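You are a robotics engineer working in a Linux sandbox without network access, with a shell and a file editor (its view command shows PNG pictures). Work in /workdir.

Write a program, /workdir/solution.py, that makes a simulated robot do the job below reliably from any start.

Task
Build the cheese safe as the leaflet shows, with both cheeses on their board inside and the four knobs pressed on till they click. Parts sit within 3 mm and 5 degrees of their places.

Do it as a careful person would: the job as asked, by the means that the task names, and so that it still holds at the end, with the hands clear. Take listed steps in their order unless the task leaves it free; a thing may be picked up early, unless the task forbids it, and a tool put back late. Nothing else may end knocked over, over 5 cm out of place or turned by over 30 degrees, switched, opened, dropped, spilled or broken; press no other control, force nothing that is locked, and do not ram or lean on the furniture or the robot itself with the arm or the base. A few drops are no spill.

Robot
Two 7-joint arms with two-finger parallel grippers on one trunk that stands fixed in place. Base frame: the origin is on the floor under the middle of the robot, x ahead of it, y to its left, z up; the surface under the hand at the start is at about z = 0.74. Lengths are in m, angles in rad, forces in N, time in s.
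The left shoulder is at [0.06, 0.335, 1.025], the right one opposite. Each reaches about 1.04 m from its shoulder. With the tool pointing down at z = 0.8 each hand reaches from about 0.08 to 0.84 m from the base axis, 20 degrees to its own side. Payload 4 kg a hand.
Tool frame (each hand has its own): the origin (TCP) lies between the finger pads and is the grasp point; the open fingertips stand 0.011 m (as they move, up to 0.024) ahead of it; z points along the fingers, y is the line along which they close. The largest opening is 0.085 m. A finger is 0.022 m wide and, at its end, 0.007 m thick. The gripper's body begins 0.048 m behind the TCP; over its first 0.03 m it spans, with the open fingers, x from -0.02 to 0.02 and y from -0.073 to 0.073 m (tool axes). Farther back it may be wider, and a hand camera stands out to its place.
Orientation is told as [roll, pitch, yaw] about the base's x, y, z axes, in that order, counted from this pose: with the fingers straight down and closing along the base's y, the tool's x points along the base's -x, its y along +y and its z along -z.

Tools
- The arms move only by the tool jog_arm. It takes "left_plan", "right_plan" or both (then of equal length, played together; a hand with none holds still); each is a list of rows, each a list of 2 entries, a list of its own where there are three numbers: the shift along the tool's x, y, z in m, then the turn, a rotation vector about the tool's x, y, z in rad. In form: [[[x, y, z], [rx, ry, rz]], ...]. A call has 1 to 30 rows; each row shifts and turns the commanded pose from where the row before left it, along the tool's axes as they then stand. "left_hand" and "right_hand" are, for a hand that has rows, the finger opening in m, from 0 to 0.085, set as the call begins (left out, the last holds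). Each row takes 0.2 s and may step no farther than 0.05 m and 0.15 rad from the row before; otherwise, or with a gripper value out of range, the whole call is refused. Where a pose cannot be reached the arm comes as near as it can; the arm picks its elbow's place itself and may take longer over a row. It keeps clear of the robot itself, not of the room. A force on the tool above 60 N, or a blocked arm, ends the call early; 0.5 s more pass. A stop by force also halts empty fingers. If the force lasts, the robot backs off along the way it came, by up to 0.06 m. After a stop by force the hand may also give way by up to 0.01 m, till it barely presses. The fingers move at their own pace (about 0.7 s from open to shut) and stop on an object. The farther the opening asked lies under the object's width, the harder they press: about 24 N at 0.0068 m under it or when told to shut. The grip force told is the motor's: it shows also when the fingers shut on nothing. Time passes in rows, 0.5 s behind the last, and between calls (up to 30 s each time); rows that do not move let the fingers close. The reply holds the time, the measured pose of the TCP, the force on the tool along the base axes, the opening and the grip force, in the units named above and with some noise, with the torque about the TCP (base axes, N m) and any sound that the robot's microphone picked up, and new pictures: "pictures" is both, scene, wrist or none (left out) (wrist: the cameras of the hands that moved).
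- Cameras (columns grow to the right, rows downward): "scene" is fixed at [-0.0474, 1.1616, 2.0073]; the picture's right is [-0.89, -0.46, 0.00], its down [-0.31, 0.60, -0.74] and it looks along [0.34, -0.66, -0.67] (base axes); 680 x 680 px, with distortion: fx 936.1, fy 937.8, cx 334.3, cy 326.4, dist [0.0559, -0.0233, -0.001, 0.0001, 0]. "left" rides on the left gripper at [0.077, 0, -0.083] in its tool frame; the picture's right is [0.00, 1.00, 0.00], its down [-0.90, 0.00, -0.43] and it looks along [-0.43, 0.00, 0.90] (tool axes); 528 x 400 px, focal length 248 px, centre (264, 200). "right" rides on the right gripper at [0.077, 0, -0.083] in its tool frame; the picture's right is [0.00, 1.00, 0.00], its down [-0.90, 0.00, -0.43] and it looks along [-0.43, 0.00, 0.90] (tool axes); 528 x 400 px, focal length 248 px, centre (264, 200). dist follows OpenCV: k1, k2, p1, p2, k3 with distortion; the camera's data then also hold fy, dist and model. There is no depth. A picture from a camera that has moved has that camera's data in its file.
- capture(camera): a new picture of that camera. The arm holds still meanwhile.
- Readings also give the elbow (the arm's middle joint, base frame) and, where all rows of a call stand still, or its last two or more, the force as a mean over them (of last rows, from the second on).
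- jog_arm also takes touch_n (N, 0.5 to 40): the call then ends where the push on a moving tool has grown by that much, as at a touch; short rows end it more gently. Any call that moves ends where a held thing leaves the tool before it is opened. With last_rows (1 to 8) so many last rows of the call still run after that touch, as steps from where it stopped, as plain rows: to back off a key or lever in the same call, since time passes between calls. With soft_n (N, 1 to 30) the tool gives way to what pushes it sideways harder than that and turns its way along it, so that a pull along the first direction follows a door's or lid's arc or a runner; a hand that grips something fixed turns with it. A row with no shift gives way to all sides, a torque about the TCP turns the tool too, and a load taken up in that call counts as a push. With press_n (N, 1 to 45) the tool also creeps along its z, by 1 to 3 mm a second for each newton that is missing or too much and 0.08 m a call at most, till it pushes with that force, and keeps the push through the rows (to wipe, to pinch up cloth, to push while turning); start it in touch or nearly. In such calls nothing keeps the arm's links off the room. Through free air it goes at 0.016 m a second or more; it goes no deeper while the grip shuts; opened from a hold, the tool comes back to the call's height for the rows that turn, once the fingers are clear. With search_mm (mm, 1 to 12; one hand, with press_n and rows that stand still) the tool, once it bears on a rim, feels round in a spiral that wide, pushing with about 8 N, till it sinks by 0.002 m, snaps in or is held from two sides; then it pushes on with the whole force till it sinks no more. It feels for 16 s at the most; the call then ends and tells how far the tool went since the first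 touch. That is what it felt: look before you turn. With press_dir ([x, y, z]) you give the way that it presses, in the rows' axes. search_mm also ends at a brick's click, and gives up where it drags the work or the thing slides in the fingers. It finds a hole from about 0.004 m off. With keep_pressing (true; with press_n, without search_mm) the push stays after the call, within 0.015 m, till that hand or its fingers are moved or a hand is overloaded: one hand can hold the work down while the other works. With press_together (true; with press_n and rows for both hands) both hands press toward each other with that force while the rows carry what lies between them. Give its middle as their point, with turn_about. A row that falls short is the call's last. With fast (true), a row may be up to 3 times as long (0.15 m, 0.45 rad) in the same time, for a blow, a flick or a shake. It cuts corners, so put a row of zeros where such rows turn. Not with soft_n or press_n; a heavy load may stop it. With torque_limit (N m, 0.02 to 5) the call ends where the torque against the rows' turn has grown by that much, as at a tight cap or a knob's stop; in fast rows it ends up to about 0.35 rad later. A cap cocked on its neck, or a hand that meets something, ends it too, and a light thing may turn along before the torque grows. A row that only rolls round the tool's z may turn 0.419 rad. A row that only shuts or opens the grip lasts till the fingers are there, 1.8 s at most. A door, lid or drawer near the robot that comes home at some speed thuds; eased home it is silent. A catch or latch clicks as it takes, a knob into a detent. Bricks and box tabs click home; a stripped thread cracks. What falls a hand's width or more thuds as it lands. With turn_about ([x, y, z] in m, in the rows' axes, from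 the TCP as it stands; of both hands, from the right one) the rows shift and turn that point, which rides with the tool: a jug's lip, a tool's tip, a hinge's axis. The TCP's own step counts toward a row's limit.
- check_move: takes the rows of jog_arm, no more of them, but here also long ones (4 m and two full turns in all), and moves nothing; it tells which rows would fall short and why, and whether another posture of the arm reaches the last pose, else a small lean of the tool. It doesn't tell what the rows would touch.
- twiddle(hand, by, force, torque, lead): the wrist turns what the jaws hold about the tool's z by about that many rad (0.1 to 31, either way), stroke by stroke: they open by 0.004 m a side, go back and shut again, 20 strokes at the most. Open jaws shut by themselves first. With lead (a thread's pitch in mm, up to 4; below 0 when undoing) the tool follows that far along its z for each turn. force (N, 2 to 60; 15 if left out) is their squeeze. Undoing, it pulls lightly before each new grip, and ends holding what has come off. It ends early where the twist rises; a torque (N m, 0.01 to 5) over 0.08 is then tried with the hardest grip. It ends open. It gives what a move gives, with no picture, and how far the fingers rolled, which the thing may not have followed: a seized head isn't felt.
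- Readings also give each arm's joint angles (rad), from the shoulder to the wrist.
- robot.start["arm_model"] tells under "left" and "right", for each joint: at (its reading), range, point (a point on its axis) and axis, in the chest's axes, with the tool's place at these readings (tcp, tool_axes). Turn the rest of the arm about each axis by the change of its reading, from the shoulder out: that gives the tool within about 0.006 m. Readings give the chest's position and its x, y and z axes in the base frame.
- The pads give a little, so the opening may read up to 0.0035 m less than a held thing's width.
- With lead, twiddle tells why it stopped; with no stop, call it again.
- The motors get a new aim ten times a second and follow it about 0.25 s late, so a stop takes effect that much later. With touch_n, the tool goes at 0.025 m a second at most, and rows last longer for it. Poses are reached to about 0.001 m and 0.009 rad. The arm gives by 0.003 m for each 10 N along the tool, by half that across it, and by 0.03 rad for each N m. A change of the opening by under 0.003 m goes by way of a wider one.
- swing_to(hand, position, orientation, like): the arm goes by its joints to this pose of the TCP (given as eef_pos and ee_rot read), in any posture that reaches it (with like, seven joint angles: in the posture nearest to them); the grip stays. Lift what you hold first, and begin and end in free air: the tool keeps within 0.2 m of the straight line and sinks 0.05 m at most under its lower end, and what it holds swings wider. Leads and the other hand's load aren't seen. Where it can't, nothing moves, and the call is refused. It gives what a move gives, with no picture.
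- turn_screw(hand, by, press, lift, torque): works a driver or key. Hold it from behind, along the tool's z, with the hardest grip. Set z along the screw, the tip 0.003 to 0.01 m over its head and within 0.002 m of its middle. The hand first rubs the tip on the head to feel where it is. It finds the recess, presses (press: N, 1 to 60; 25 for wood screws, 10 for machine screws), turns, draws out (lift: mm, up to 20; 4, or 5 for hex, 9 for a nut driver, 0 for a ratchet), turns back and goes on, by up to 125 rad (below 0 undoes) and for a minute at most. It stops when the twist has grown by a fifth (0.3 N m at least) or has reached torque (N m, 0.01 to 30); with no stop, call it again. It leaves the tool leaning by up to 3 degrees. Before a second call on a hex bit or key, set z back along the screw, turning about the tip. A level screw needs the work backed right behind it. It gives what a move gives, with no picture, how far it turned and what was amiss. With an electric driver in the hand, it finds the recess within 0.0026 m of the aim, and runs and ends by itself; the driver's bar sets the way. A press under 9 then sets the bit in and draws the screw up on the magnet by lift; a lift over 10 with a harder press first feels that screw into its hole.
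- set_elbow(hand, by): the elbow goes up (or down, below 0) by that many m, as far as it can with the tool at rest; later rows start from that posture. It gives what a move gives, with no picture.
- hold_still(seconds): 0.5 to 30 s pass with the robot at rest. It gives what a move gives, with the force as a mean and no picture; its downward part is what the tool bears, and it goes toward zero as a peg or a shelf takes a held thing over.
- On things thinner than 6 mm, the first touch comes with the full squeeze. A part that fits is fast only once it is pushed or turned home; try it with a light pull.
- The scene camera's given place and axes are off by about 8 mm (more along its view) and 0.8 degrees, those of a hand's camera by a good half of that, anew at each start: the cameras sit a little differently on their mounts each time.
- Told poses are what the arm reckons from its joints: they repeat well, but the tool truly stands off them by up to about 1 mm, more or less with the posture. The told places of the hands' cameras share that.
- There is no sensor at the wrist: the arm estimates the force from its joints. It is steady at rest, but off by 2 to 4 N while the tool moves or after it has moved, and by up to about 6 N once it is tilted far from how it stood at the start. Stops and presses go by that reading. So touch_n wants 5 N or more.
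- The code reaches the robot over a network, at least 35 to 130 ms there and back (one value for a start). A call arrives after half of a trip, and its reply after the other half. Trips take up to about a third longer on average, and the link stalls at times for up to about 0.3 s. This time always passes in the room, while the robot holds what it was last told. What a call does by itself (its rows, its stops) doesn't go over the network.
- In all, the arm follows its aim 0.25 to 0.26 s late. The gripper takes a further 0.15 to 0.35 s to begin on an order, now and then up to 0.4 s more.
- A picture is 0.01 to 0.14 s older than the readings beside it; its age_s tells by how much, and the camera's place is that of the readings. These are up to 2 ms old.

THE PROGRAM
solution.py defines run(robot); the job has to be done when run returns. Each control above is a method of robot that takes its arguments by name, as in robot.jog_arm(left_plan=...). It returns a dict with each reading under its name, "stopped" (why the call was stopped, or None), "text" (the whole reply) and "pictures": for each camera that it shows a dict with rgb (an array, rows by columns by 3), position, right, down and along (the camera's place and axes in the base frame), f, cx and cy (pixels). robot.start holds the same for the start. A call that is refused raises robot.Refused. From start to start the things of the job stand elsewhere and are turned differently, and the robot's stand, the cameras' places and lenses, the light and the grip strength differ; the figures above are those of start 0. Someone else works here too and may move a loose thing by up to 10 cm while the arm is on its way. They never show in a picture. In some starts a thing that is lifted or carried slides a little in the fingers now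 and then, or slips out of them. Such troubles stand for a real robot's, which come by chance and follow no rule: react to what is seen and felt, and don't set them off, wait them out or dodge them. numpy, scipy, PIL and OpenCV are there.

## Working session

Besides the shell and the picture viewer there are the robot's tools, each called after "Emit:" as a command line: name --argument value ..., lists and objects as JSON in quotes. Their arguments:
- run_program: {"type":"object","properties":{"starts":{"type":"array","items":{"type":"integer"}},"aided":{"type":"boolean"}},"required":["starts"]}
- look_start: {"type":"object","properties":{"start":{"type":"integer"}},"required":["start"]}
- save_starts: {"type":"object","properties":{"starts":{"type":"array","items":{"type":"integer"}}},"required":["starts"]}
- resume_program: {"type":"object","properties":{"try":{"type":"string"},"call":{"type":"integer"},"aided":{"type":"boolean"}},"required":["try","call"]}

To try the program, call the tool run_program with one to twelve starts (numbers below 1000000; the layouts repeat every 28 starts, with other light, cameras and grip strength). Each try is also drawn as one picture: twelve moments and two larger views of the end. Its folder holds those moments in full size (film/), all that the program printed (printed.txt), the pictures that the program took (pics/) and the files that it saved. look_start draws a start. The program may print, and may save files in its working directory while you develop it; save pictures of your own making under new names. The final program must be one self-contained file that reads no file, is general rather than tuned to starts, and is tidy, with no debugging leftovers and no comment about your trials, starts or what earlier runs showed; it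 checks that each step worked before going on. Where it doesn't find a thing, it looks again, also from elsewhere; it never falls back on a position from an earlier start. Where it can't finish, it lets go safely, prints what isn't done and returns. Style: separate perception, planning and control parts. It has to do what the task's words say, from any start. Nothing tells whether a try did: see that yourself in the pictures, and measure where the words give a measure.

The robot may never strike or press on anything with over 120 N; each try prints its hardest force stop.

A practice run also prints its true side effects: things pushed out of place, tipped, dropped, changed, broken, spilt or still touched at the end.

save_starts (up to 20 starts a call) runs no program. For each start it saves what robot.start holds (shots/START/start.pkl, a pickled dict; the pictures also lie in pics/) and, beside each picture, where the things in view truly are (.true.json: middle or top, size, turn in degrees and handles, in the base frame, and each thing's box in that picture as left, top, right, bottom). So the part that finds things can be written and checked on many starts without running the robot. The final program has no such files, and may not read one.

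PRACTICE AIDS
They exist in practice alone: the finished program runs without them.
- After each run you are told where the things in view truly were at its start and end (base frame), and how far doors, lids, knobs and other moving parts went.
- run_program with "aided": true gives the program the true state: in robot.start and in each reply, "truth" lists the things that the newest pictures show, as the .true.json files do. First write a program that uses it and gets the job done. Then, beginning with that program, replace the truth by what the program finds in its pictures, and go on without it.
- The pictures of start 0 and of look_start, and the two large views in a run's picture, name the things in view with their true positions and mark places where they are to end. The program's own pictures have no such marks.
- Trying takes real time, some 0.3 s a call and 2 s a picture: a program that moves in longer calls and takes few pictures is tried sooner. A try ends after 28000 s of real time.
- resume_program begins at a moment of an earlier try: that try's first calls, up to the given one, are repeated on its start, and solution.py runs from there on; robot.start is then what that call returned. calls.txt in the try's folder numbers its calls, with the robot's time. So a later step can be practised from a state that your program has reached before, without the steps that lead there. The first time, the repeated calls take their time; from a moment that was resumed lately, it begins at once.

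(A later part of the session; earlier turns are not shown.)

```bash
cd /workdir/dev; cat src/00_head.py src/10_geometry.py src/20_shapes.py
```

```text
"""Builds the cheese safe in the leaflet's order: board, cheeses, posts, short and long panels, roof, knobs.

The file has five parts: the geometry of the things, perception (hand cameras only), planning
(grasps and paths), control (arm motions) and the job itself. Lengths are in m, angles in rad,
and a pose is a 4 x 4 matrix. A thing's frame has its origin under its middle and z pointing up.
"""
import itertools
import re
from collections import Counter
from contextlib import contextmanager, suppress
from dataclasses import dataclass, replace
from functools import cached_property, lru_cache
from typing import NamedTuple

import cv2
import numpy as np
from scipy import ndimage
from scipy.optimize import least_squares
from scipy.spatial import cKDTree
from scipy.spatial.distance import cdist
from scipy.spatial.transform import Rotation

MM = 1e-3
DEG = np.pi / 180
X, Y, Z = np.eye(3)


class Mishap(Exception):
    """A step didn't go as planned; stray is the thing, if any, whose place is no longer known."""

    def __init__(self, text, stray=None):
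        super().__init__(text)
        if stray:
            stray.astray = True


# ======================================================================================
# Geometry
# ======================================================================================

def turn(vector):
    """The rotation matrix of a rotation vector."""
    return cv2.Rodrigues(np.asarray(vector, float))[0]


def turn_vector(matrix):
    return Rotation.from_matrix(matrix).as_rotvec()


def pose(position=(0, 0, 0), rotation=np.eye(3)):
    result = np.eye(4)
    result[:3, :3], result[:3, 3] = rotation, position
    return result


def upright(x=0.0, y=0.0, z=0.0, yaw=0.0):
    return pose((x, y, z), turn(yaw * Z))


def hand_pose(position, heading, pitch=0.0):
    """The tool pointing down, its camera on the side of the heading and its fingers leaning that way by pitch."""
    return pose(position, turn(heading * Z) @ turn(-pitch * Y) @ np.diag([1.0, -1, -1]))


def lane(tool):
    """The steepest way up between the open fingers."""
    return unit(Z - tool[2, 1] * tool[:3, 1])


def twist(six):
    """The pose given by a shift and a rotation vector."""
    return pose(six[:3], turn(six[3:]))


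def inverse(frame):
    return np.linalg.inv(frame)


def apply(frame, points):
    return np.asarray(points) @ frame[:3, :3].T + frame[:3, 3]


def shifted(frame, shift):
    return pose(frame[:3, 3] + shift, frame[:3, :3])


def turned(frame, vector, pivot):
    """The frame turned by a rotation vector about a point, both given in the outer frame."""
    rotation = turn(vector)
    return pose(pivot + rotation @ (frame[:3, 3] - pivot), rotation @ frame[:3, :3])


def between(a, b, share):
    """The pose that share of the way from a to b."""
    rotation = a[:3, :3] @ turn(share * turn_vector(a[:3, :3].T @ b[:3, :3]))
    return pose(a[:3, 3] + share * (b[:3, 3] - a[:3, 3]), rotation)


def gap(a, b):
    """Distance and angle between two poses."""
    return np.linalg.norm(a[:3, 3] - b[:3, 3]), np.linalg.norm(turn_vector(a[:3, :3].T @ b[:3, :3]))


def stepped(path, length, angle):
    """The poses along a path after its first, no farther apart than that length and angle."""
    steps = []
    for a, b in zip(path, path[1:]):
        count = int(np.ceil(max(np.divide(gap(a, b), (length, angle))) + 1e-9))
        steps += [between(a, b, (index + 1) / count) for index in range(count)]
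    return steps


def yaw_of(frame):
    return np.arctan2(frame[1, 0] - frame[0, 1], frame[0, 0] + frame[1, 1])


def tilt_of(frame):
    return np.arccos(np.clip(frame[2, 2], -1, 1))


def wrapped(angle):
    return (angle + np.pi) % (2 * np.pi) - np.pi


def unit(vectors):
    return vectors / np.maximum(np.linalg.norm(vectors, axis=-1, keepdims=True), 1e-12)


def box_corners(box):
    return np.array(list(itertools.product(*box.T)))


def box_points(boxes, step):
    """Points spread over the faces of the boxes, which are rows of their lowest and highest corner."""
    clouds = [np.empty((0, 3))]
    for low, high in boxes:
        ticks = [np.linspace(a, b, int(np.ceil((b - a) / step)) + 1) for a, b in zip(low, high)]
        grid = np.stack(np.meshgrid(*ticks), -1).reshape(-1, 3)
        clouds.append(grid[(np.isclose(grid, low) | np.isclose(grid, high)).any(axis=1)])
    return np.vstack(clouds)


def box_distance(boxes, points, most=0.05):
    """Distance of the nearest point to the nearest box, up to that much; below zero when it is inside."""
    near = (points > boxes[:, 0].min(axis=0) - most) & (points < boxes[:, 1].max(axis=0) + most)
    points = points[near.all(axis=1), None]
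    outside = np.maximum(boxes[:, 0] - points, points - boxes[:, 1])
    return (np.linalg.norm(np.maximum(outside, 0), axis=2) + np.minimum(outside.max(axis=2), 0)).min(initial=most)


def crossings(boxes, origins, rays):
    """Where along each ray it enters each box; endless where it misses the box."""
    origins, rays = np.atleast_2d(origins)[:, None], np.where(np.abs(rays) < 1e-9, 1e-9, rays)[:, None]
    low, high = (boxes[:, 0] - origins) / rays, (boxes[:, 1] - origins) / rays
    enter, leave = np.minimum(low, high).max(axis=2), np.maximum(low, high).min(axis=2)
    return np.where((enter < leave) & (leave > 0), enter, np.inf)


def blocked(boxes, points, eye, grow):
    """Which points are hidden from the eye by the boxes, grown by a margin."""
    return (crossings(boxes + np.outer((-1, 1), [grow] * 3), points, eye - points) < 0.9).any(axis=1)


# ======================================================================================
# The things (their measures are in mm)
# ======================================================================================

def span(x, y, z):
    """A box as rows of its lowest and highest corner; a single number stands for a centred width."""
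    return np.array([(-side / 2, side / 2) if np.isscalar(side) else sorted(side) for side in (x, y, z)]).T


def rectangle(length, width, x=0.0, y=0.0):
    return np.array([(-1, -1), (1, -1), (1, 1), (-1, 1)]) * (length / 2, width / 2) + (x, y)


def line(start, end):
    """Samples along an edge, as rows of point and direction."""
    start, end = np.asarray(start, float), np.asarray(end, float)
    length = np.linalg.norm(end - start)
    count = int(np.clip(round(length / 5), 3, 20))
    inset = min(1.5 / length, 0.25)
    share = inset + (1 - 2 * inset) * (np.arange(count) + 0.5) / count
    return np.c_[start + share[:, None] * (end - start), np.tile((end - start) / length, (count, 1))]


def loop(corners):
    return np.vstack([line(a, b) for a, b in zip(corners, np.roll(corners, -1, axis=0))])


def level(polygon, z):
    return loop(np.c_[polygon, np.full(len(polygon), z)])


def prism(polygon, bottom, top):
    uprights = [line((*corner, bottom), (*corner, top)) for corner in polygon]
    return np.vstack([level(polygon, bottom), level(polygon, top), *uprights])


def ring(x, y, z, radius, count=16):
    angle = np.arange(count) * 2 * np.pi / count
    cos, sin = np.cos(angle), np.sin(angle)
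    return np.c_[x + radius * cos, y + radius * sin, np.full(count, z), -sin, cos, np.zeros(count)]


def arc(r, z, width, height, start, end):
    """Profile rows (r, z, outward normal) along an ellipse; the angles are those of the normal, in degrees."""
    angle = np.arange(start, end + 0.1, 0.5) * DEG
    cos, sin = np.cos(angle), np.sin(angle)
    scale = np.maximum(np.hypot(width * cos, height * sin), 1e-9)
    return np.c_[r + width ** 2 * cos / scale, z + height ** 2 * sin / scale, cos, sin]


def wall(r, bottom, top):
    return np.array([(r, z, 1, 0) for z in np.arange(bottom + 1, top - 0.5, 1.0)])


class Shape:
    """How a thing is built: boxes of a material each, sharp edges, and a turned part with its profile.

    The skin is a cloud of points all over it, and each solid has a cloud of its own, told with its material.
    The paint is a few points that show the first material.
    A reversible thing is the same when it is flipped upside down; a slender one doesn't stand by itself.
    """

    def __init__(self, solids=(), edges=(), lathe=None, symmetry=2, reversible=False, skin=None, paint=None):
        self.squares, self.symmetry, self.reversible = len(solids), symmetry, reversible
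        self.profile, self.hoops = np.empty((0, 4)), np.empty((0, 3))
        if lathe:
            r, z = np.vstack(lathe[1:]).T[:2]
            solids = [*solids, (lathe[0], span(2 * r.max(), 2 * r.max(), (z.min(), z.max())))]
            self.profile = np.vstack(lathe[1:]) * (MM, MM, 1, 1)
            self.hoops = np.vstack([ring(0, 0, *at, 12)[:, :3] for at in zip(z[::45], r[::45])]) * MM
        self.materials = [material for material, _ in solids]
        self.boxes = np.array([box for _, box in solids]) * MM
        self.edges = np.vstack([np.empty((0, 6)), *edges]) * (MM, MM, MM, 1, 1, 1)
        surface = np.vstack([box_points(self.boxes[:self.squares], 11 * MM), self.hoops])
        self.skin = surface if skin is None else skin * MM
        self.clouds = [(None, self.skin)] if skin is not None else [
            (material, box_points(box[None], 20 * MM) if index < self.squares else self.hoops)
            for index, (material, box) in enumerate(zip(self.materials, self.boxes))]
        self.centre = (self.boxes[:, 0].min(axis=0) + self.boxes[:, 1].max(axis=0)) / 2
        self.size = self.boxes[:, 1].max(axis=0) - self.boxes[:, 0].min(axis=0)
        self.slender = self.size[2] > 3 * self.size.min()
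        self.radii = np.sqrt(np.sum(self.size ** 2) - self.size ** 2) / 2
        main = box_points(self.boxes[:1], self.size.max() / 5) if self.squares else self.hoops[::3]
        self.paint = 0.9 * main + 0.1 * main.mean(axis=0) if paint is None else paint * MM
        self.flip = turned(np.eye(4), np.pi * X, self.boxes[0].mean(axis=0) if paint is None else self.centre)

    def outline(self, eye):
        """The edge samples that the thing itself doesn't hide from the point eye."""
        edges, rim = self.edges, self.rim(eye)
        return np.vstack([edges[~blocked(self.boxes, edges[:, :3], eye, -0.2 * MM)],
                          rim[~blocked(self.boxes[:self.squares], rim[:, :3], eye, -0.2 * MM)]])

    def rim(self, eye):
        """Samples along the line where the turned part meets its background, about 2 mm apart."""
        r, z, out, up = self.profile.T
        cosine = (r * out + up * (z - eye[2])) / (out * max(np.hypot(*eye[:2]), 0.1 * np.abs(eye[2])) + 1e-12)
        grazed = np.abs(cosine) < 1
        spread = np.arccos(cosine[grazed])
        angle = np.arctan2(eye[1], eye[0]) + np.r_[spread, -spread]
        r, z, out, up = np.tile(self.profile[grazed], (2, 1)).T
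        points = np.c_[r * np.cos(angle), r * np.sin(angle), z]
        normals = np.c_[out * np.cos(angle), out * np.sin(angle), up]
        kept = np.unique(np.round(points / (2 * MM)), axis=0, return_index=True)[1]
        points, normals, rays = points[kept], normals[kept], eye - points[kept]
        share = (self.profile[:, 1] - points[:, 2:]) / (rays[:, 2:] + 1e-9)
        passing = np.linalg.norm(points[:, None, :2] + share[..., None] * rays[:, None, :2], axis=2)
        return np.c_[points, unit(np.cross(normals, rays))][~(passing < self.profile[:, 0] - 0.3 * MM).any(axis=1)]


def post_shape():
    """A square post with a tenon below, a dowel on top and grooves in its +x and +y faces."""
    half, slot, floor = 10.9, 3.7, 5.0
    section = [(-half, -half), (half, -half), (half, -slot), (floor, -slot), (floor, slot), (half, slot),
               (half, half), (slot, half), (slot, floor), (-slot, floor), (-slot, half), (-half, half)]
    uprights = [line((*corner, 16), (*corner, 106)) for corner in section if half in np.abs(corner)]
    shoulders = [line((*corner, 16), (*corner * inward, 16))
                 for corner in rectangle(2 * half, 2 * half) for inward in ((0.6, 1), (1, 0.6))]
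    return Shape([("green", span(2 * half, 2 * half, (16, 106))), (None, span(13, 13, (0, 16)))],
                 [level(section, 106), prism(rectangle(13, 13), 0, 16), *uprights, *shoulders],
                 (None, wall(4.4, 106, 124), arc(2.4, 124, 2, 3, 0, 90)), symmetry=1)


def panel_shape(length):
    """A wooden frame round a gauze."""
    window = rectangle(length - 2 * RAIL, 88 - 2 * RAIL, 0, 44)
    rails = np.insert(rectangle(length - RAIL, 88 - RAIL, 0, 44), 1, 0, axis=1)
    return Shape([("light", span(length, 6, (76, 88))), (None, span(length, 6, (0, 76)))],
                 [prism(rectangle(length, 6), 0, 88), *[loop(np.insert(window, 1, y, axis=1)) for y in (-3, 3)]],
                 reversible=True, paint=loop(rails)[::2, :3])


def leaflet_shape():
    """A sheet that leans back along x over a flat stand; it is found by where its white foot meets the table."""
    slope = np.array([np.cos(60 * DEG), 0, np.sin(60 * DEG)])
    sheet = [up * slope + side * Y for up, side in rectangle(297, 420, 148.5)]
    skin = [up * slope + side * Y for up in np.linspace(0, 297, 21) for side in np.linspace(-210, 210, 29)]
    skin += [185 * X + side * Y for side in np.linspace(-210, 210, 29)]
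    return Shape([("white", span((0, 12), 420, (-1, 0))), ("table", span((-12, 0), 420, (-1, 0)))], [loop(sheet)],
                 symmetry=1, skin=np.array(skin))


CORNERS = rectangle(160, 112)
POST_HOLES = (-75, -25, 25, 75)
PANEL_SLOTS = {-60: "short panel", -20: "short panel", 20: "long panel", 60: "long panel"}
BASE_TOP, RACK_FLOOR, TENON, POST_TOP, RAIL, PLATE = 29, 8, 16, 106, 11, 9

BASE = Shape([("dark", span(206, 158, (0, BASE_TOP)))],
             [prism(rectangle(206, 158), 0, BASE_TOP), *[level(rectangle(15, 15, *at), BASE_TOP) for at in CORNERS]])
BOARD = Shape([("light", span(124, 72, (0, 8))), (None, span(14, 44, (8, 36)))], [prism(rectangle(124, 72), 0, 8)])
CHEESE = Shape(lathe=("white", arc(18.4, 14.8, 3.9, 14.8, -90, 90)), symmetry=0, reversible=True)
POST = post_shape()
ROOF = Shape([("green", span(200, 150, (0, PLATE)))],
             [prism(rectangle(200, 150), 0, PLATE), *[ring(*at, PLATE, 5.25) for at in CORNERS]],
             ("dark", arc(13.4, PLATE, 0.01, 0.01, -90, 0),
              arc(8, 34.5, 7.9, 7, -45, 0), arc(8, 34.5, 7.9, 7.5, 0, 90)))
KNOB = Shape(lathe=("dark", arc(9.3, 0, 0.01, 0.01, -90, 0), wall(9.3, 0, 12),
                    arc(0, 18.7, 11.4, 8, -45, 0), arc(0, 18.7, 11.4, 7.3, 0, 90)), symmetry=0)
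POST_RACK = Shape([("grey", span(200, 48, (0, 24)))],
                  [prism(rectangle(200, 48), 0, 24), *[level(rectangle(15, 15, x), 24) for x in POST_HOLES]])
PANEL_RACK = Shape([("grey", span(174, 150, (0, 24)))], [prism(rectangle(174, 150), 0, 24)], symmetry=1)
LEAFLET = leaflet_shape()
PARTS = {"board": BOARD, "cheese": CHEESE, "post": POST, "short panel": panel_shape(100),
         "long panel": panel_shape(148), "roof": ROOF, "knob": KNOB}

FINGERTIP, FINGER_LINK = 24 * MM, 57 * MM


def fingertip(opening):
    """How far the fingertips stand ahead of the TCP."""
    return FINGERTIP - FINGER_LINK + np.sqrt(FINGER_LINK ** 2 - (opening / 2 - 6.4 * MM) ** 2)


def finger_boxes(opening):
    """The fingers, their links and the palm, in the tool frame."""
    half, tip = opening / 2 / MM, fingertip(opening) / MM
    finger = [(22, (half, half + 8), (tip - 38, tip)), (15, (half, half + 12), (tip - 38, tip - 8)),
              (16, (half, half + 17), (tip - 46, tip - 36))]
    for share in (0, 0.2, 0.4):
        y, z = half + 8 - share * (half - 5), tip - 46 - share * (tip + 30)
        finger += [(36, (y - 5, y + 6), (z - 7, z + 5)), (18, (y, y + 22 + 55 * share), (z - 7, z + 3))]
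    fingers = [span(x, np.multiply(y, side), z) for x, y, z in finger for side in (-1, 1)]
    return np.array([*fingers, span(44, 80, (-78, -55))]) * MM


@lru_cache(maxsize=64)
def hand_boxes(opening):
    """All the room that a hand takes up, with its camera and wrist."""
    body = [span(40, 146, (-78, -48)), span((-56, 45), 146, (-140, -78)), span((40, 100), 44, (-125, -66)),
            span(110, 110, (-370, -140))]
    return np.vstack([finger_boxes(opening), np.array(body) * MM])


@lru_cache(maxsize=64)
def hand_points(opening):
    return box_points(hand_boxes(opening), 15 * MM)


@dataclass(eq=False)
class Thing:
    """A thing stands on the table or in its holder, unless it has fallen; it is astray while its pose is in doubt.

    Its haunts are the places where it may be then: each a holder with a pose on it, or None with a pose on the table.
    Its mirages are points where it seemed to be from afar, but wasn't to be seen from nearby.
    Its glimpses are the points that suited it best in earlier searches, each with the first view of that search.
    Its fumbles are the failed tries to take it up as it lies.
    """
    name: str
    shape: Shape
    pose: np.ndarray
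    holder: "Thing" = None
    fallen: bool = False
    astray: bool = False
    haunts: tuple = ()
    mirages: tuple = ()
    glimpses: tuple = ()
    fumbles: int = 0

    @property
    def centre(self):
        return apply(self.pose, self.shape.centre)

    @property
    def skin(self):
        return apply(self.pose, self.shape.skin)

    @property
    def haunt(self):
        return self.holder, inverse(self.holder.pose) @ self.pose if self.holder else self.pose

    def distance(self, point):
        """How far a point is from the thing, up to 5 cm; below zero when it is inside."""
        x, y, z = apply(inverse(self.pose), point)
        solids = zip(np.split(self.shape.boxes, [self.shape.squares]), [(x, y, z), (np.hypot(x, y), 0, z)])
        return min(box_distance(boxes, np.array([local])) for boxes, local in solids if len(boxes))

    def moved(self, change):
        return Thing(self.name, self.shape, change @ self.pose)

    @contextmanager
    def supposed(self, place):
        """Has the thing at another pose for a while."""
        real, self.pose = self.pose, place
        yield
        self.pose = real


def kit(height):
    """The things of the job as they rest at first, in groups that stand together, each round the z axis."""
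    def single(name, shape):
        return [Thing(name, shape, upright(z=height))]

    posts, panels = single("post rack", POST_RACK), single("panel rack", PANEL_RACK)
    foot = height + RACK_FLOOR * MM
    posts += [Thing("post", POST, upright(x * MM, 0, foot), posts[0]) for x in POST_HOLES]
    panels += [Thing(name, PARTS[name], upright(0, y * MM, foot), panels[0]) for y, name in PANEL_SLOTS.items()]
    small = [single(name, PARTS[name]) for name in ["cheese"] * 2 + ["knob"] * 4]
    return [single("base", BASE), single("roof", ROOF), panels, single("board", BOARD), posts,
            single("leaflet", LEAFLET), *small]
```

```bash
cd /workdir/dev; sed -n 1,370p src/30_perception.py
```

```text
# ======================================================================================
# Perception
# ======================================================================================

# Each material as soft ranges of hue (degrees), saturation and value, with the table's colour as the standard.
TABLE_COLOUR = np.array([1.0, 0.85, 0.42])
MATERIALS = {
    "table": ((37, 40, 55, 60), (0.2, 0.3, 1, 2), (0.2, 0.35, 9, 10)),
    "dark": ((-60, -40, 26, 34), (0.03, 0.1, 1, 2), (0.03, 0.08, 0.65, 0.95)),
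    "light": ((18, 24, 38, 41), (0.15, 0.25, 1, 2), (0.45, 0.7, 9, 10)),
    "grey": ((15, 22, 38, 41), (0.1, 0.2, 1, 2), (0.1, 0.25, 0.85, 1.1)),
    "green": ((50, 60, 170, 190), (0.05, 0.12, 1, 2), (0.03, 0.1, 9, 10)),
    "white": ((-170, -150, 70, 110), (-2, -1, 0.2, 0.4), (0.45, 0.7, 9, 10)),
}
LOOKS_ALIKE = {"dark": {"dark", "grey", None}, "light": {"light", "grey", "dark", None},
               "green": {"green"}, "white": {"white"}}

# How far a thing may be from where it is thought to be: shifts, then turns, along a frame's axes.
ON_TABLE = np.array([6 * MM, 6 * MM, 0.5 * MM, 3e-3, 3e-3, 5 * DEG])
UNMOVED = np.array([1.5 * MM, 1.5 * MM, 0.5 * MM, 3e-3, 3e-3, 0.5 * DEG])
SEATED = np.array([0.7 * MM, 0.7 * MM, 0.5 * MM, 6e-3, 6e-3, 2 * DEG])
ASKEW = np.array([3 * MM, 3 * MM, 3 * MM, 0.04, 0.04, 4 * DEG])
ROUGHLY = np.array([9 * MM, 9 * MM, 7 * MM, 4e-3, 4e-3, 3 * DEG])
HELD = np.array([1 * MM, 0.7 * MM, 0.7 * MM, 5e-3, 8e-3, 5e-3])
ROLLED = np.array([1 * MM, 0.7 * MM, 1 * MM, 0.06, 0.02, 5e-3])
SUNK = np.array([3 * MM, 0.7 * MM, 3 * MM, 8e-3, 0.015, 5e-3])
SLID = np.array([3 * MM, 0.7 * MM, 3 * MM, 8e-3, 0.05, 5e-3])
PIVOTED = np.array([3 * MM, 0.7 * MM, 3 * MM, 0.04, 0.05, 0.05])
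OTHER_ARM = np.array([2.5 * MM, 2.5 * MM, 2.5 * MM, 2e-3, 2e-3, 4e-3])
MOUNT = np.array([5 * MM, 5 * MM, 9 * MM, 9e-3, 9e-3, 9e-3])

# The shares of a thing's outline on edges at which it is gone, may be there, is likely to be, and surely is.
GONE, FOUND, LIKELY, SURE = 0.3, 0.4, 0.5, 0.62


def sample(image, pixels):
    """The image at a two-dimensional array of pixel places."""
    return cv2.remap(image, pixels.astype(np.float32), None, cv2.INTER_LINEAR, borderMode=cv2.BORDER_REPLICATE)


class Camera:
    """What is learnt of a hand camera: how it sits off its told place, and its colour cast."""

    def __init__(self):
        self.mount = np.eye(4)
        self.balance = None

    def balance_on(self, rgb):
        red, green, blue = colours = rgb[::4, ::4].reshape(-1, 3).T
        yellow = (blue < 0.62 * green) & (red < 1.32 * green) & (red > 0.95 * green) & (green > 50)
        if not yellow.any():
            raise Mishap("the table isn't in sight")
        self.balance = (TABLE_COLOUR / np.median(colours[:, yellow], axis=1)).astype(np.float32)


class View:
    """A picture of a hand camera, with the place it was taken from and the fingers that stand in it."""

    def __init__(self, picture, camera, tool, opening):
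        self.rgb = picture["rgb"].astype(np.float32)
        self.camera, self.tool, self.hand = camera, tool, finger_boxes(opening)
        axes = np.array([picture["right"], picture["down"], picture["along"]]).T
        self.told = pose(picture["position"], turn(turn_vector(axes)))
        self.focal, self.middle = picture["f"], np.array([picture["cx"], picture["cy"]]) - 0.5
        self.size = np.array(self.rgb.shape[1::-1])
        if camera.balance is None:
            camera.balance_on(self.rgb)

    @property
    def pose(self):
        return self.told @ self.camera.mount

    @property
    def eye(self):
        return self.pose[:3, 3]

    def project(self, points):
        local = apply(inverse(self.pose), points)
        return local[..., :2] / np.maximum(local[..., 2:], MM) * self.focal + self.middle

    def rays(self, pixels):
        return np.insert((pixels - self.middle) / self.focal, 2, 1, axis=-1) @ self.pose[:3, :3].T

    def meet(self, pixels, z):
        """Where the rays through some pixels come down to a height."""
        rays = self.rays(pixels)
        return self.eye + rays * ((z - self.eye[2]) / np.minimum(rays[..., 2], -1e-3))[..., None]

    def framed(self, pixels):
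        return ((pixels > 2) & (pixels < self.size - 3)).all(axis=-1)

    def shows(self, points, things=()):
        """Which points lie in the picture with neither the hand nor one of the things before them."""
        seen = self.framed(self.project(points))
        for frame, boxes, grow in [(self.tool, self.hand, MM)] + [(t.pose, t.shape.boxes, -0.2 * MM) for t in things]:
            into = inverse(frame)
            seen[seen] = ~blocked(boxes, apply(into, points[seen]), apply(into, self.eye), grow)
        return seen

    def pixels(self, step=1):
        """A grid over the picture."""
        return np.stack(np.meshgrid(*[np.arange(step // 2, side, step) for side in self.size]), -1)

    def depths(self, things):
        """For each pixel, how far along the view the nearest of the things is."""
        pixels = self.pixels(2)
        rays, nearest = self.rays(pixels).reshape(-1, 3), 9.0
        for thing in things:
            ahead = crossings(thing.shape.boxes, apply(inverse(thing.pose), self.eye), rays @ thing.pose[:3, :3])
            nearest = np.minimum(nearest, ahead.min(axis=1))
        return cv2.resize(nearest.reshape(pixels.shape[:2]), tuple(self.size), interpolation=cv2.INTER_NEAREST)

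    def open_pixels(self, things, materials=None):
        """1 where the picture is taken up neither by the hand nor by the things, or those of their solids that are
        of certain materials."""
        pixels = self.pixels(4)
        seen = self.shows(self.eye + self.rays(pixels).reshape(-1, 3) * 0.2).reshape(pixels.shape[:2])
        mask = np.ones(self.size[::-1], np.float32)
        solids = [(material, apply(thing.pose, cloud)) for thing in things for material, cloud in thing.shape.clouds]
        for material, cloud in sorted(solids, key=lambda solid: solid[1][:, 2].max()):
            ahead = cloud[(cloud - self.eye) @ self.pose[:3, 2] > 0.02]
            if len(ahead):
                hull = cv2.convexHull(self.project(ahead).round().astype(np.int32))
                cv2.fillConvexPoly(mask, hull, int(materials is not None and material not in materials))
        return cv2.erode(mask * cv2.resize(seen.astype(np.float32), tuple(self.size)), np.ones((5, 5)))

    @cached_property
    def materials(self):
        """For each material, how much each pixel looks like it."""
        balanced = cv2.GaussianBlur(self.rgb, (0, 0), 0.7) * self.camera.balance
        hue, saturation, value = cv2.split(cv2.cvtColor(balanced, cv2.COLOR_RGB2HSV))
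        channels = (np.where(hue > 190, hue - 360, hue), saturation, value)
        return {name: np.prod([np.interp(channel, limits, (0, 1, 1, 0)) for channel, limits in zip(channels, ranges)],
                              axis=0).astype(np.float32) for name, ranges in MATERIALS.items()}


class Chart:
    """The materials that some views show in level planes over a rectangle, leaving out the known things."""

    CELL = 3 * MM

    def __init__(self, views, low, high, known=()):
        self.views = [(view, view.open_pixels(known)) for view in views]
        self.grid = np.stack(np.meshgrid(*[np.arange(a, b, self.CELL) for a, b in zip(low, high)]), -1)

    def layer(self, material, z):
        total, weight = 0, 0.3
        for view, open_pixels in self.views:
            pixels = view.project(np.insert(self.grid, 2, z, axis=-1))
            seen = view.framed(pixels) * sample(open_pixels, pixels)
            total, weight = total + seen * sample(view.materials[material], pixels), weight + seen
        return (total / weight).astype(np.float32)

    def table(self, z):
        """The outline of the table top: the rectangle that is turned so that the yellow ends sharply at its sides."""
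        yellow = self.grid[ndimage.binary_opening(self.layer("table", z) > 0.5, iterations=2)]

        def sides(yaw):
            axes, bins = turn(yaw * Z)[:2, :2], np.arange(-2, 2, MM)
            counts = ndimage.gaussian_filter1d([np.histogram(values, bins)[0] / 1 for values in (yellow @ axes).T], 4)
            low, high = np.array([bins[np.flatnonzero(row > 0.3 * row.max())[[0, -1]]] for row in counts]).T
            return np.sum(np.diff(counts) ** 2), rectangle(*(high - low), *(high + low) / 2) @ axes.T

        return max(map(sides, np.arange(-6, 6, 0.25) * DEG), key=lambda found: found[0])[1].astype(np.float32)

    def stencils(self, things):
        """For each material and height: plus on the top faces of the things, minus on a band round them."""
        half = int(max(np.abs(thing.skin[:, :2]).max() for thing in things) / self.CELL) + 6
        faces = []
        for thing in things:
            for index, (material, box) in enumerate(zip(thing.shape.materials, thing.shape.boxes)):
                square = index < thing.shape.squares
                points = apply(thing.pose, box_corners(box) if square else thing.shape.hoops)
                hull = cv2.convexHull(np.round((points[:, :2] / self.CELL + half) * 16).astype(np.int32))
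                mask = cv2.fillConvexPoly(np.zeros((2 * half + 1, 2 * half + 1), np.uint8), hull, 1, shift=4)
                height = points[:, 2].max() - (0 if square else np.ptp(points[:, 2]) / 3)
                faces.append((material, round(height, 3), mask))
        stencils = {}
        for key in {face[:2] for face in faces if face[0]}:
            own = np.max([mask for *face, mask in faces if tuple(face) == key], axis=0)
            above = np.max([mask * (z > key[1]) for _, z, mask in faces], axis=0)
            inside, band = own > above, cv2.dilate(own, np.ones((9, 9))) > own
            if inside.any():
                stencils[key] = (inside / inside.sum() - band / band.sum()).astype(np.float32)
        return stencils

    def search(self, things, yaws):
        """The places that suit a group of things which stands round the z axis: (score, move), the best first."""
        layers, scores = {}, []
        for yaw in yaws:
            stencils = self.stencils([thing.moved(upright(yaw=yaw)) for thing in things])
            layers.update({key: self.layer(*key) for key in stencils if key not in layers})
            scores.append(np.mean([cv2.filter2D(layers[key], -1, stencil, borderType=cv2.BORDER_CONSTANT)
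                                   for key, stencil in stencils.items()], axis=0))
        best, which = np.max(scores, axis=0), np.argmax(scores, axis=0)
        peaks = map(tuple, np.argwhere((best == ndimage.maximum_filter(best, 9)) & (best > 0.15)))
        places = [(best[at], upright(*self.grid[at], 0, yaws[which[at]])) for at in peaks]
        return sorted(places, key=lambda place: -place[0])


class Clues:
    """How much each pixel of a view speaks for a thing: by its colour, and by edges that no known thing has."""

    WAYS = 8

    def __init__(self, bench, thing, view):
        known, material = bench.besides(thing), thing.shape.materials[0]
        self.view, self.maps = view, {}
        self.depths = (view.depths(known) + 4 * MM) * (view.open_pixels(bench.named("leaflet")) > 0.5)
        ground = view.meet(view.pixels(), bench.height)[..., :2] - bench.outline.mean(axis=0)
        sides = np.roll(bench.outline, 1, axis=0) - bench.outline
        on_table = (np.abs(ground @ unit(sides).T) < np.linalg.norm(sides, axis=1) / 2 - 12 * MM).all(axis=2)
        own, telling = view.materials[material], view.open_pixels(known, LOOKS_ALIKE[material]) * on_table
        self.colour = (own * (0.15 + 0.85 * telling) - 0.6 * (1 - own)).astype(np.float32)
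        self.lines = self.new_lines(known, on_table & (self.depths > 0))
        self.leads = (np.maximum(self.colour - 0.2, 0) * (self.depths > 0)
                      + own * cv2.blur(np.max(self.lines, axis=0), (9, 9)) + 1e-9)

    def new_lines(self, known, wanted):
        """The edge pixels that lie on no outline of a known thing, in one map for each way that they may run."""
        smooth = cv2.GaussianBlur(self.view.rgb, (0, 0), 1.1)
        across, down = cv2.Sobel(smooth, -1, 1, 0), cv2.Sobel(smooth, -1, 0, 1)
        lines = cv2.Canny(across.astype(np.int16), down.astype(np.int16), 24, 48, L2gradient=True) * wanted
        cv2.polylines(lines, Edges(self.view, known, (), 0).strokes.round().astype(np.int32), False, 0, 4)
        doubled = np.angle(-np.sum((across + 1j * down) ** 2, axis=2))
        return [((np.cos(doubled - 2 * np.pi * way / self.WAYS) > 0.7) & (lines > 0)).astype(np.float32)
                for way in range(self.WAYS)]

    def blurred(self, blur):
        """The colour map and the line maps for a thing that is off by some pixels; crowded lines count for less."""
        if blur not in self.maps:
            near = [np.minimum(2.5 * blur * cv2.GaussianBlur(lines, (0, 0), blur), 1) for lines in self.lines]
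            self.maps[blur] = np.array([cv2.GaussianBlur(self.colour, (0, 0), blur),
                                        *[lines - cv2.GaussianBlur(lines, (0, 0), 4 + 2 * blur) for lines in near]])
        return self.maps[blur]

    def read(self, points, directions, blur):
        """The colour clue at some points, or the line clue for edges through them; zero where they are hidden."""
        view, frame = self.view, self.view.pose.astype(np.float32)
        x, y, depth = np.moveaxis((points - frame[:3, 3]) @ frame[:3, :3], -1, 0)
        x, y = x / np.maximum(depth, MM), y / np.maximum(depth, MM)
        column, row = (np.clip(at * view.focal + middle + 0.5, 0, side - 1).astype(int)
                       for at, middle, side in zip((x, y), view.middle.tolist(), view.size.tolist()))
        layer = 0
        if directions is not None:
            right, down, along = np.moveaxis(directions @ frame[:3, :3], -1, 0)
            slant = np.arctan2(down - y * along, right - x * along)
            layer = 1 + np.round(slant / np.pi * self.WAYS).astype(int) % self.WAYS
        return self.blurred(blur)[layer, row, column] * (depth < self.depths[row, column])


class Swarm:
    """Searches some views for a thing in any pose."""

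    def __init__(self, bench, thing, views):
        self.floor, self.shape = bench.height, thing.shape
        self.random = np.random.default_rng(0)
        self.clues = [Clues(bench, thing, view) for view in views]
        self.paint = self.random.permutation(self.shape.paint) - self.shape.centre
        self.edges = self.random.permutation(self.shape.edges) - np.r_[self.shape.centre, 0, 0, 0]

    def scores(self, rotations, centres, blur, count=None):
        """How much the views speak for the thing, for each rotation and place of its centre, by so many samples."""
        def turned_by(vectors):
            stacked = (rotations.reshape(-1, 3) @ vectors[:count].T).reshape(len(rotations), 3, -1)
            return stacked.swapaxes(1, 2).astype(np.float32)

        centres, ways = centres[:, None].astype(np.float32), turned_by(self.edges[:, 3:])
        paint, edges = turned_by(self.paint) + centres, turned_by(self.edges[:, :3]) + centres
        return sum(clues.read(paint, None, blur).mean(axis=1)
                   + 3 * clues.read(edges, ways, blur).sum(axis=1) / max(edges.shape[1], 1) for clues in self.clues)

    def credit(self, place):
        return self.scores(place[None, :3, :3], apply(place, self.shape.centre)[None], 1.5)[0]

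    def above_table(self, rotations, centres):
        hull = self.shape.hoops[::3] if self.shape.symmetry == 0 else box_corners(self.shape.boxes[0])
        lowest = self.floor - (rotations[:, 2] @ (hull - self.shape.centre).T).min(axis=1)
        return np.c_[centres[:, :2], np.maximum(centres[:, 2], lowest)]

    def scatter(self, clues, count):
        """Random poses, most of them low and with a level edge, that put some of the paint on a promising pixel."""
        random, view, weights = self.random, clues.view, clues.leads.ravel().astype(float)
        chosen = random.choice(len(weights), count, p=weights / weights.sum())
        heights = self.floor + 0.18 * random.random(count) ** 2.5
        hits = view.meet(np.c_[chosen % view.size[0], chosen // view.size[0]], heights)
        quarters = np.c_[random.integers(2, size=count), random.integers(4, size=count), 4 * random.random(count)]
        askew = random.normal(size=(count, 3)) * random.choice((0, 0, 0.2), (count, 1))
        quarters[:, 1] += random.random(count) * (random.random(count) < 0.5)
        rotations = (Rotation.from_rotvec(askew) * Rotation.from_euler("zxz", quarters * np.pi / 2)).as_matrix()
        spots = random.choice(self.paint, count)
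        return rotations, self.above_table(rotations, hits - np.einsum("nij,nj->ni", rotations, spots))

    def distinct(self, rotations, centres, scores, count, distance):
        """The indices of the best few poses of which no two are alike."""
        spreads = rotations * self.shape.size ** 2 @ rotations.swapaxes(1, 2) / (4 * self.shape.size.max())
        order = np.argsort(-scores)[:6000]
        traits, kept = np.c_[centres, spreads.reshape(-1, 9)][order], []
        while len(order) and len(kept) < count:
            kept.append(order[0])
            apart = np.linalg.norm(traits - traits[0], axis=1) > distance
            order, traits = order[apart], traits[apart]
        return kept

    def search(self):
        """The poses that suit the views best."""
        shares = np.sqrt([clues.leads.sum() for clues in self.clues])
        counts = shares / shares.sum() * (250000 if self.shape.symmetry else 30000)
        seeds = [self.scatter(clues, int(count) + 1) for clues, count in zip(self.clues, counts)]
        rotations, centres = map(np.concatenate, zip(*seeds))
        scores = np.concatenate([self.scores(rotations[at:at + 9999], centres[at:at + 9999], 5, 16)
                                 for at in range(0, len(centres), 9999)])
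        for spread, blur, count in ((9, 5, 400), (7, 4, 300), (5, 3, 200), (4, 3, 100), (3, 2, 50), (2, 1.5, 30)):
            best = self.distinct(rotations, centres, scores, count, 10 * MM)
            rotations, centres = rotations[best], centres[best]
            for _ in range(3):
                rotations, centres = np.repeat(rotations, 24, axis=0), np.repeat(centres, 24, axis=0)
                steps = self.random.normal(size=(len(centres), 6)) * spread * MM
                steps[::24] = 0
                rotations = rotations @ Rotation.from_rotvec(steps[:, 3:] / self.shape.radii / 2).as_matrix()
                centres = self.above_table(rotations, centres + steps[:, :3] / 2)
                scores = self.scores(rotations, centres, blur, 48)
                best = scores.reshape(-1, 24).argmax(axis=1) + np.arange(0, len(scores), 24)
                rotations, centres, scores = rotations[best], centres[best], scores[best]
        best = self.distinct(rotations, centres, scores, 5, 12 * MM)
        return [self.centred(centres[index], rotations[index]) for index in best if scores[index] > 0.4 * scores.max()]

    def centred(self, centre, rotation):
        return pose(centre, rotation) @ pose(-self.shape.centre)

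    def guises(self, place):
        """The poses at a place that the colours can't tell apart."""
        if self.shape.symmetry:
            ends = [place] if self.shape.reversible else [place, place @ self.shape.flip]
            quarters = range(4 if self.shape is POST else 1)
            return [end @ upright(yaw=quarter * np.pi / 2) for end in ends for quarter in quarters]
        lying = [turn(yaw * DEG * Z) @ turn(85 * DEG * X) for yaw in range(0, 360, 24)]
        centre = apply(place, self.shape.centre)
        return [place] + [self.centred(centre, attitude) for attitude in (np.eye(3), turn(np.pi * X), *lying)]


class Edges:
    """The edges that a view should show of some things, and the picture's contrast across each sample of them."""

    STEP = 0.5

    def __init__(self, view, things, others, reach):
        self.view = view
        rows = [np.empty((0, 6))]
        for thing in things:
            local = thing.shape.outline(apply(inverse(thing.pose), view.eye))
            points = apply(thing.pose, local[:, :3])
            seen = view.shows(points, [other for other in (*things, *others) if other is not thing])
            rows.append(np.c_[points, local[:, 3:] @ thing.pose[:3, :3].T][seen])
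        self.points, directions = np.hsplit(np.vstack(rows), 2)
        pixels = view.project(self.points)
        along = unit(view.project(self.points + 1e-4 * directions) - pixels)
        self.strokes = view.project(self.points[:, None] + np.array([-5 * MM, 5 * MM])[:, None] * directions[:, None])
        across = along[:, ::-1] * (-1, 1)
        self.slopes = np.stack([np.sum((view.project(self.points + 1e-5 * axis) - pixels) * across, axis=1) / 1e-5
                                for axis in (X, Y, Z)], axis=1)
        self.offsets = np.arange(-np.ceil(reach) - 1, np.ceil(reach) + 1.1, self.STEP)
        self.contrast = np.zeros((len(pixels), len(self.offsets)))
        if len(pixels):
            lines = pixels[:, None] + self.offsets[:, None] * across[:, None]
            colours = sum(sample(view.rgb, lines + shift * along[:, None]) for shift in (-1.5, -0.5, 0.5, 1.5)) / 4
            change = ndimage.gaussian_filter1d(colours, 1.2, axis=1, order=1) / self.STEP
            self.contrast = np.linalg.norm(change, axis=2) * view.framed(lines)
```

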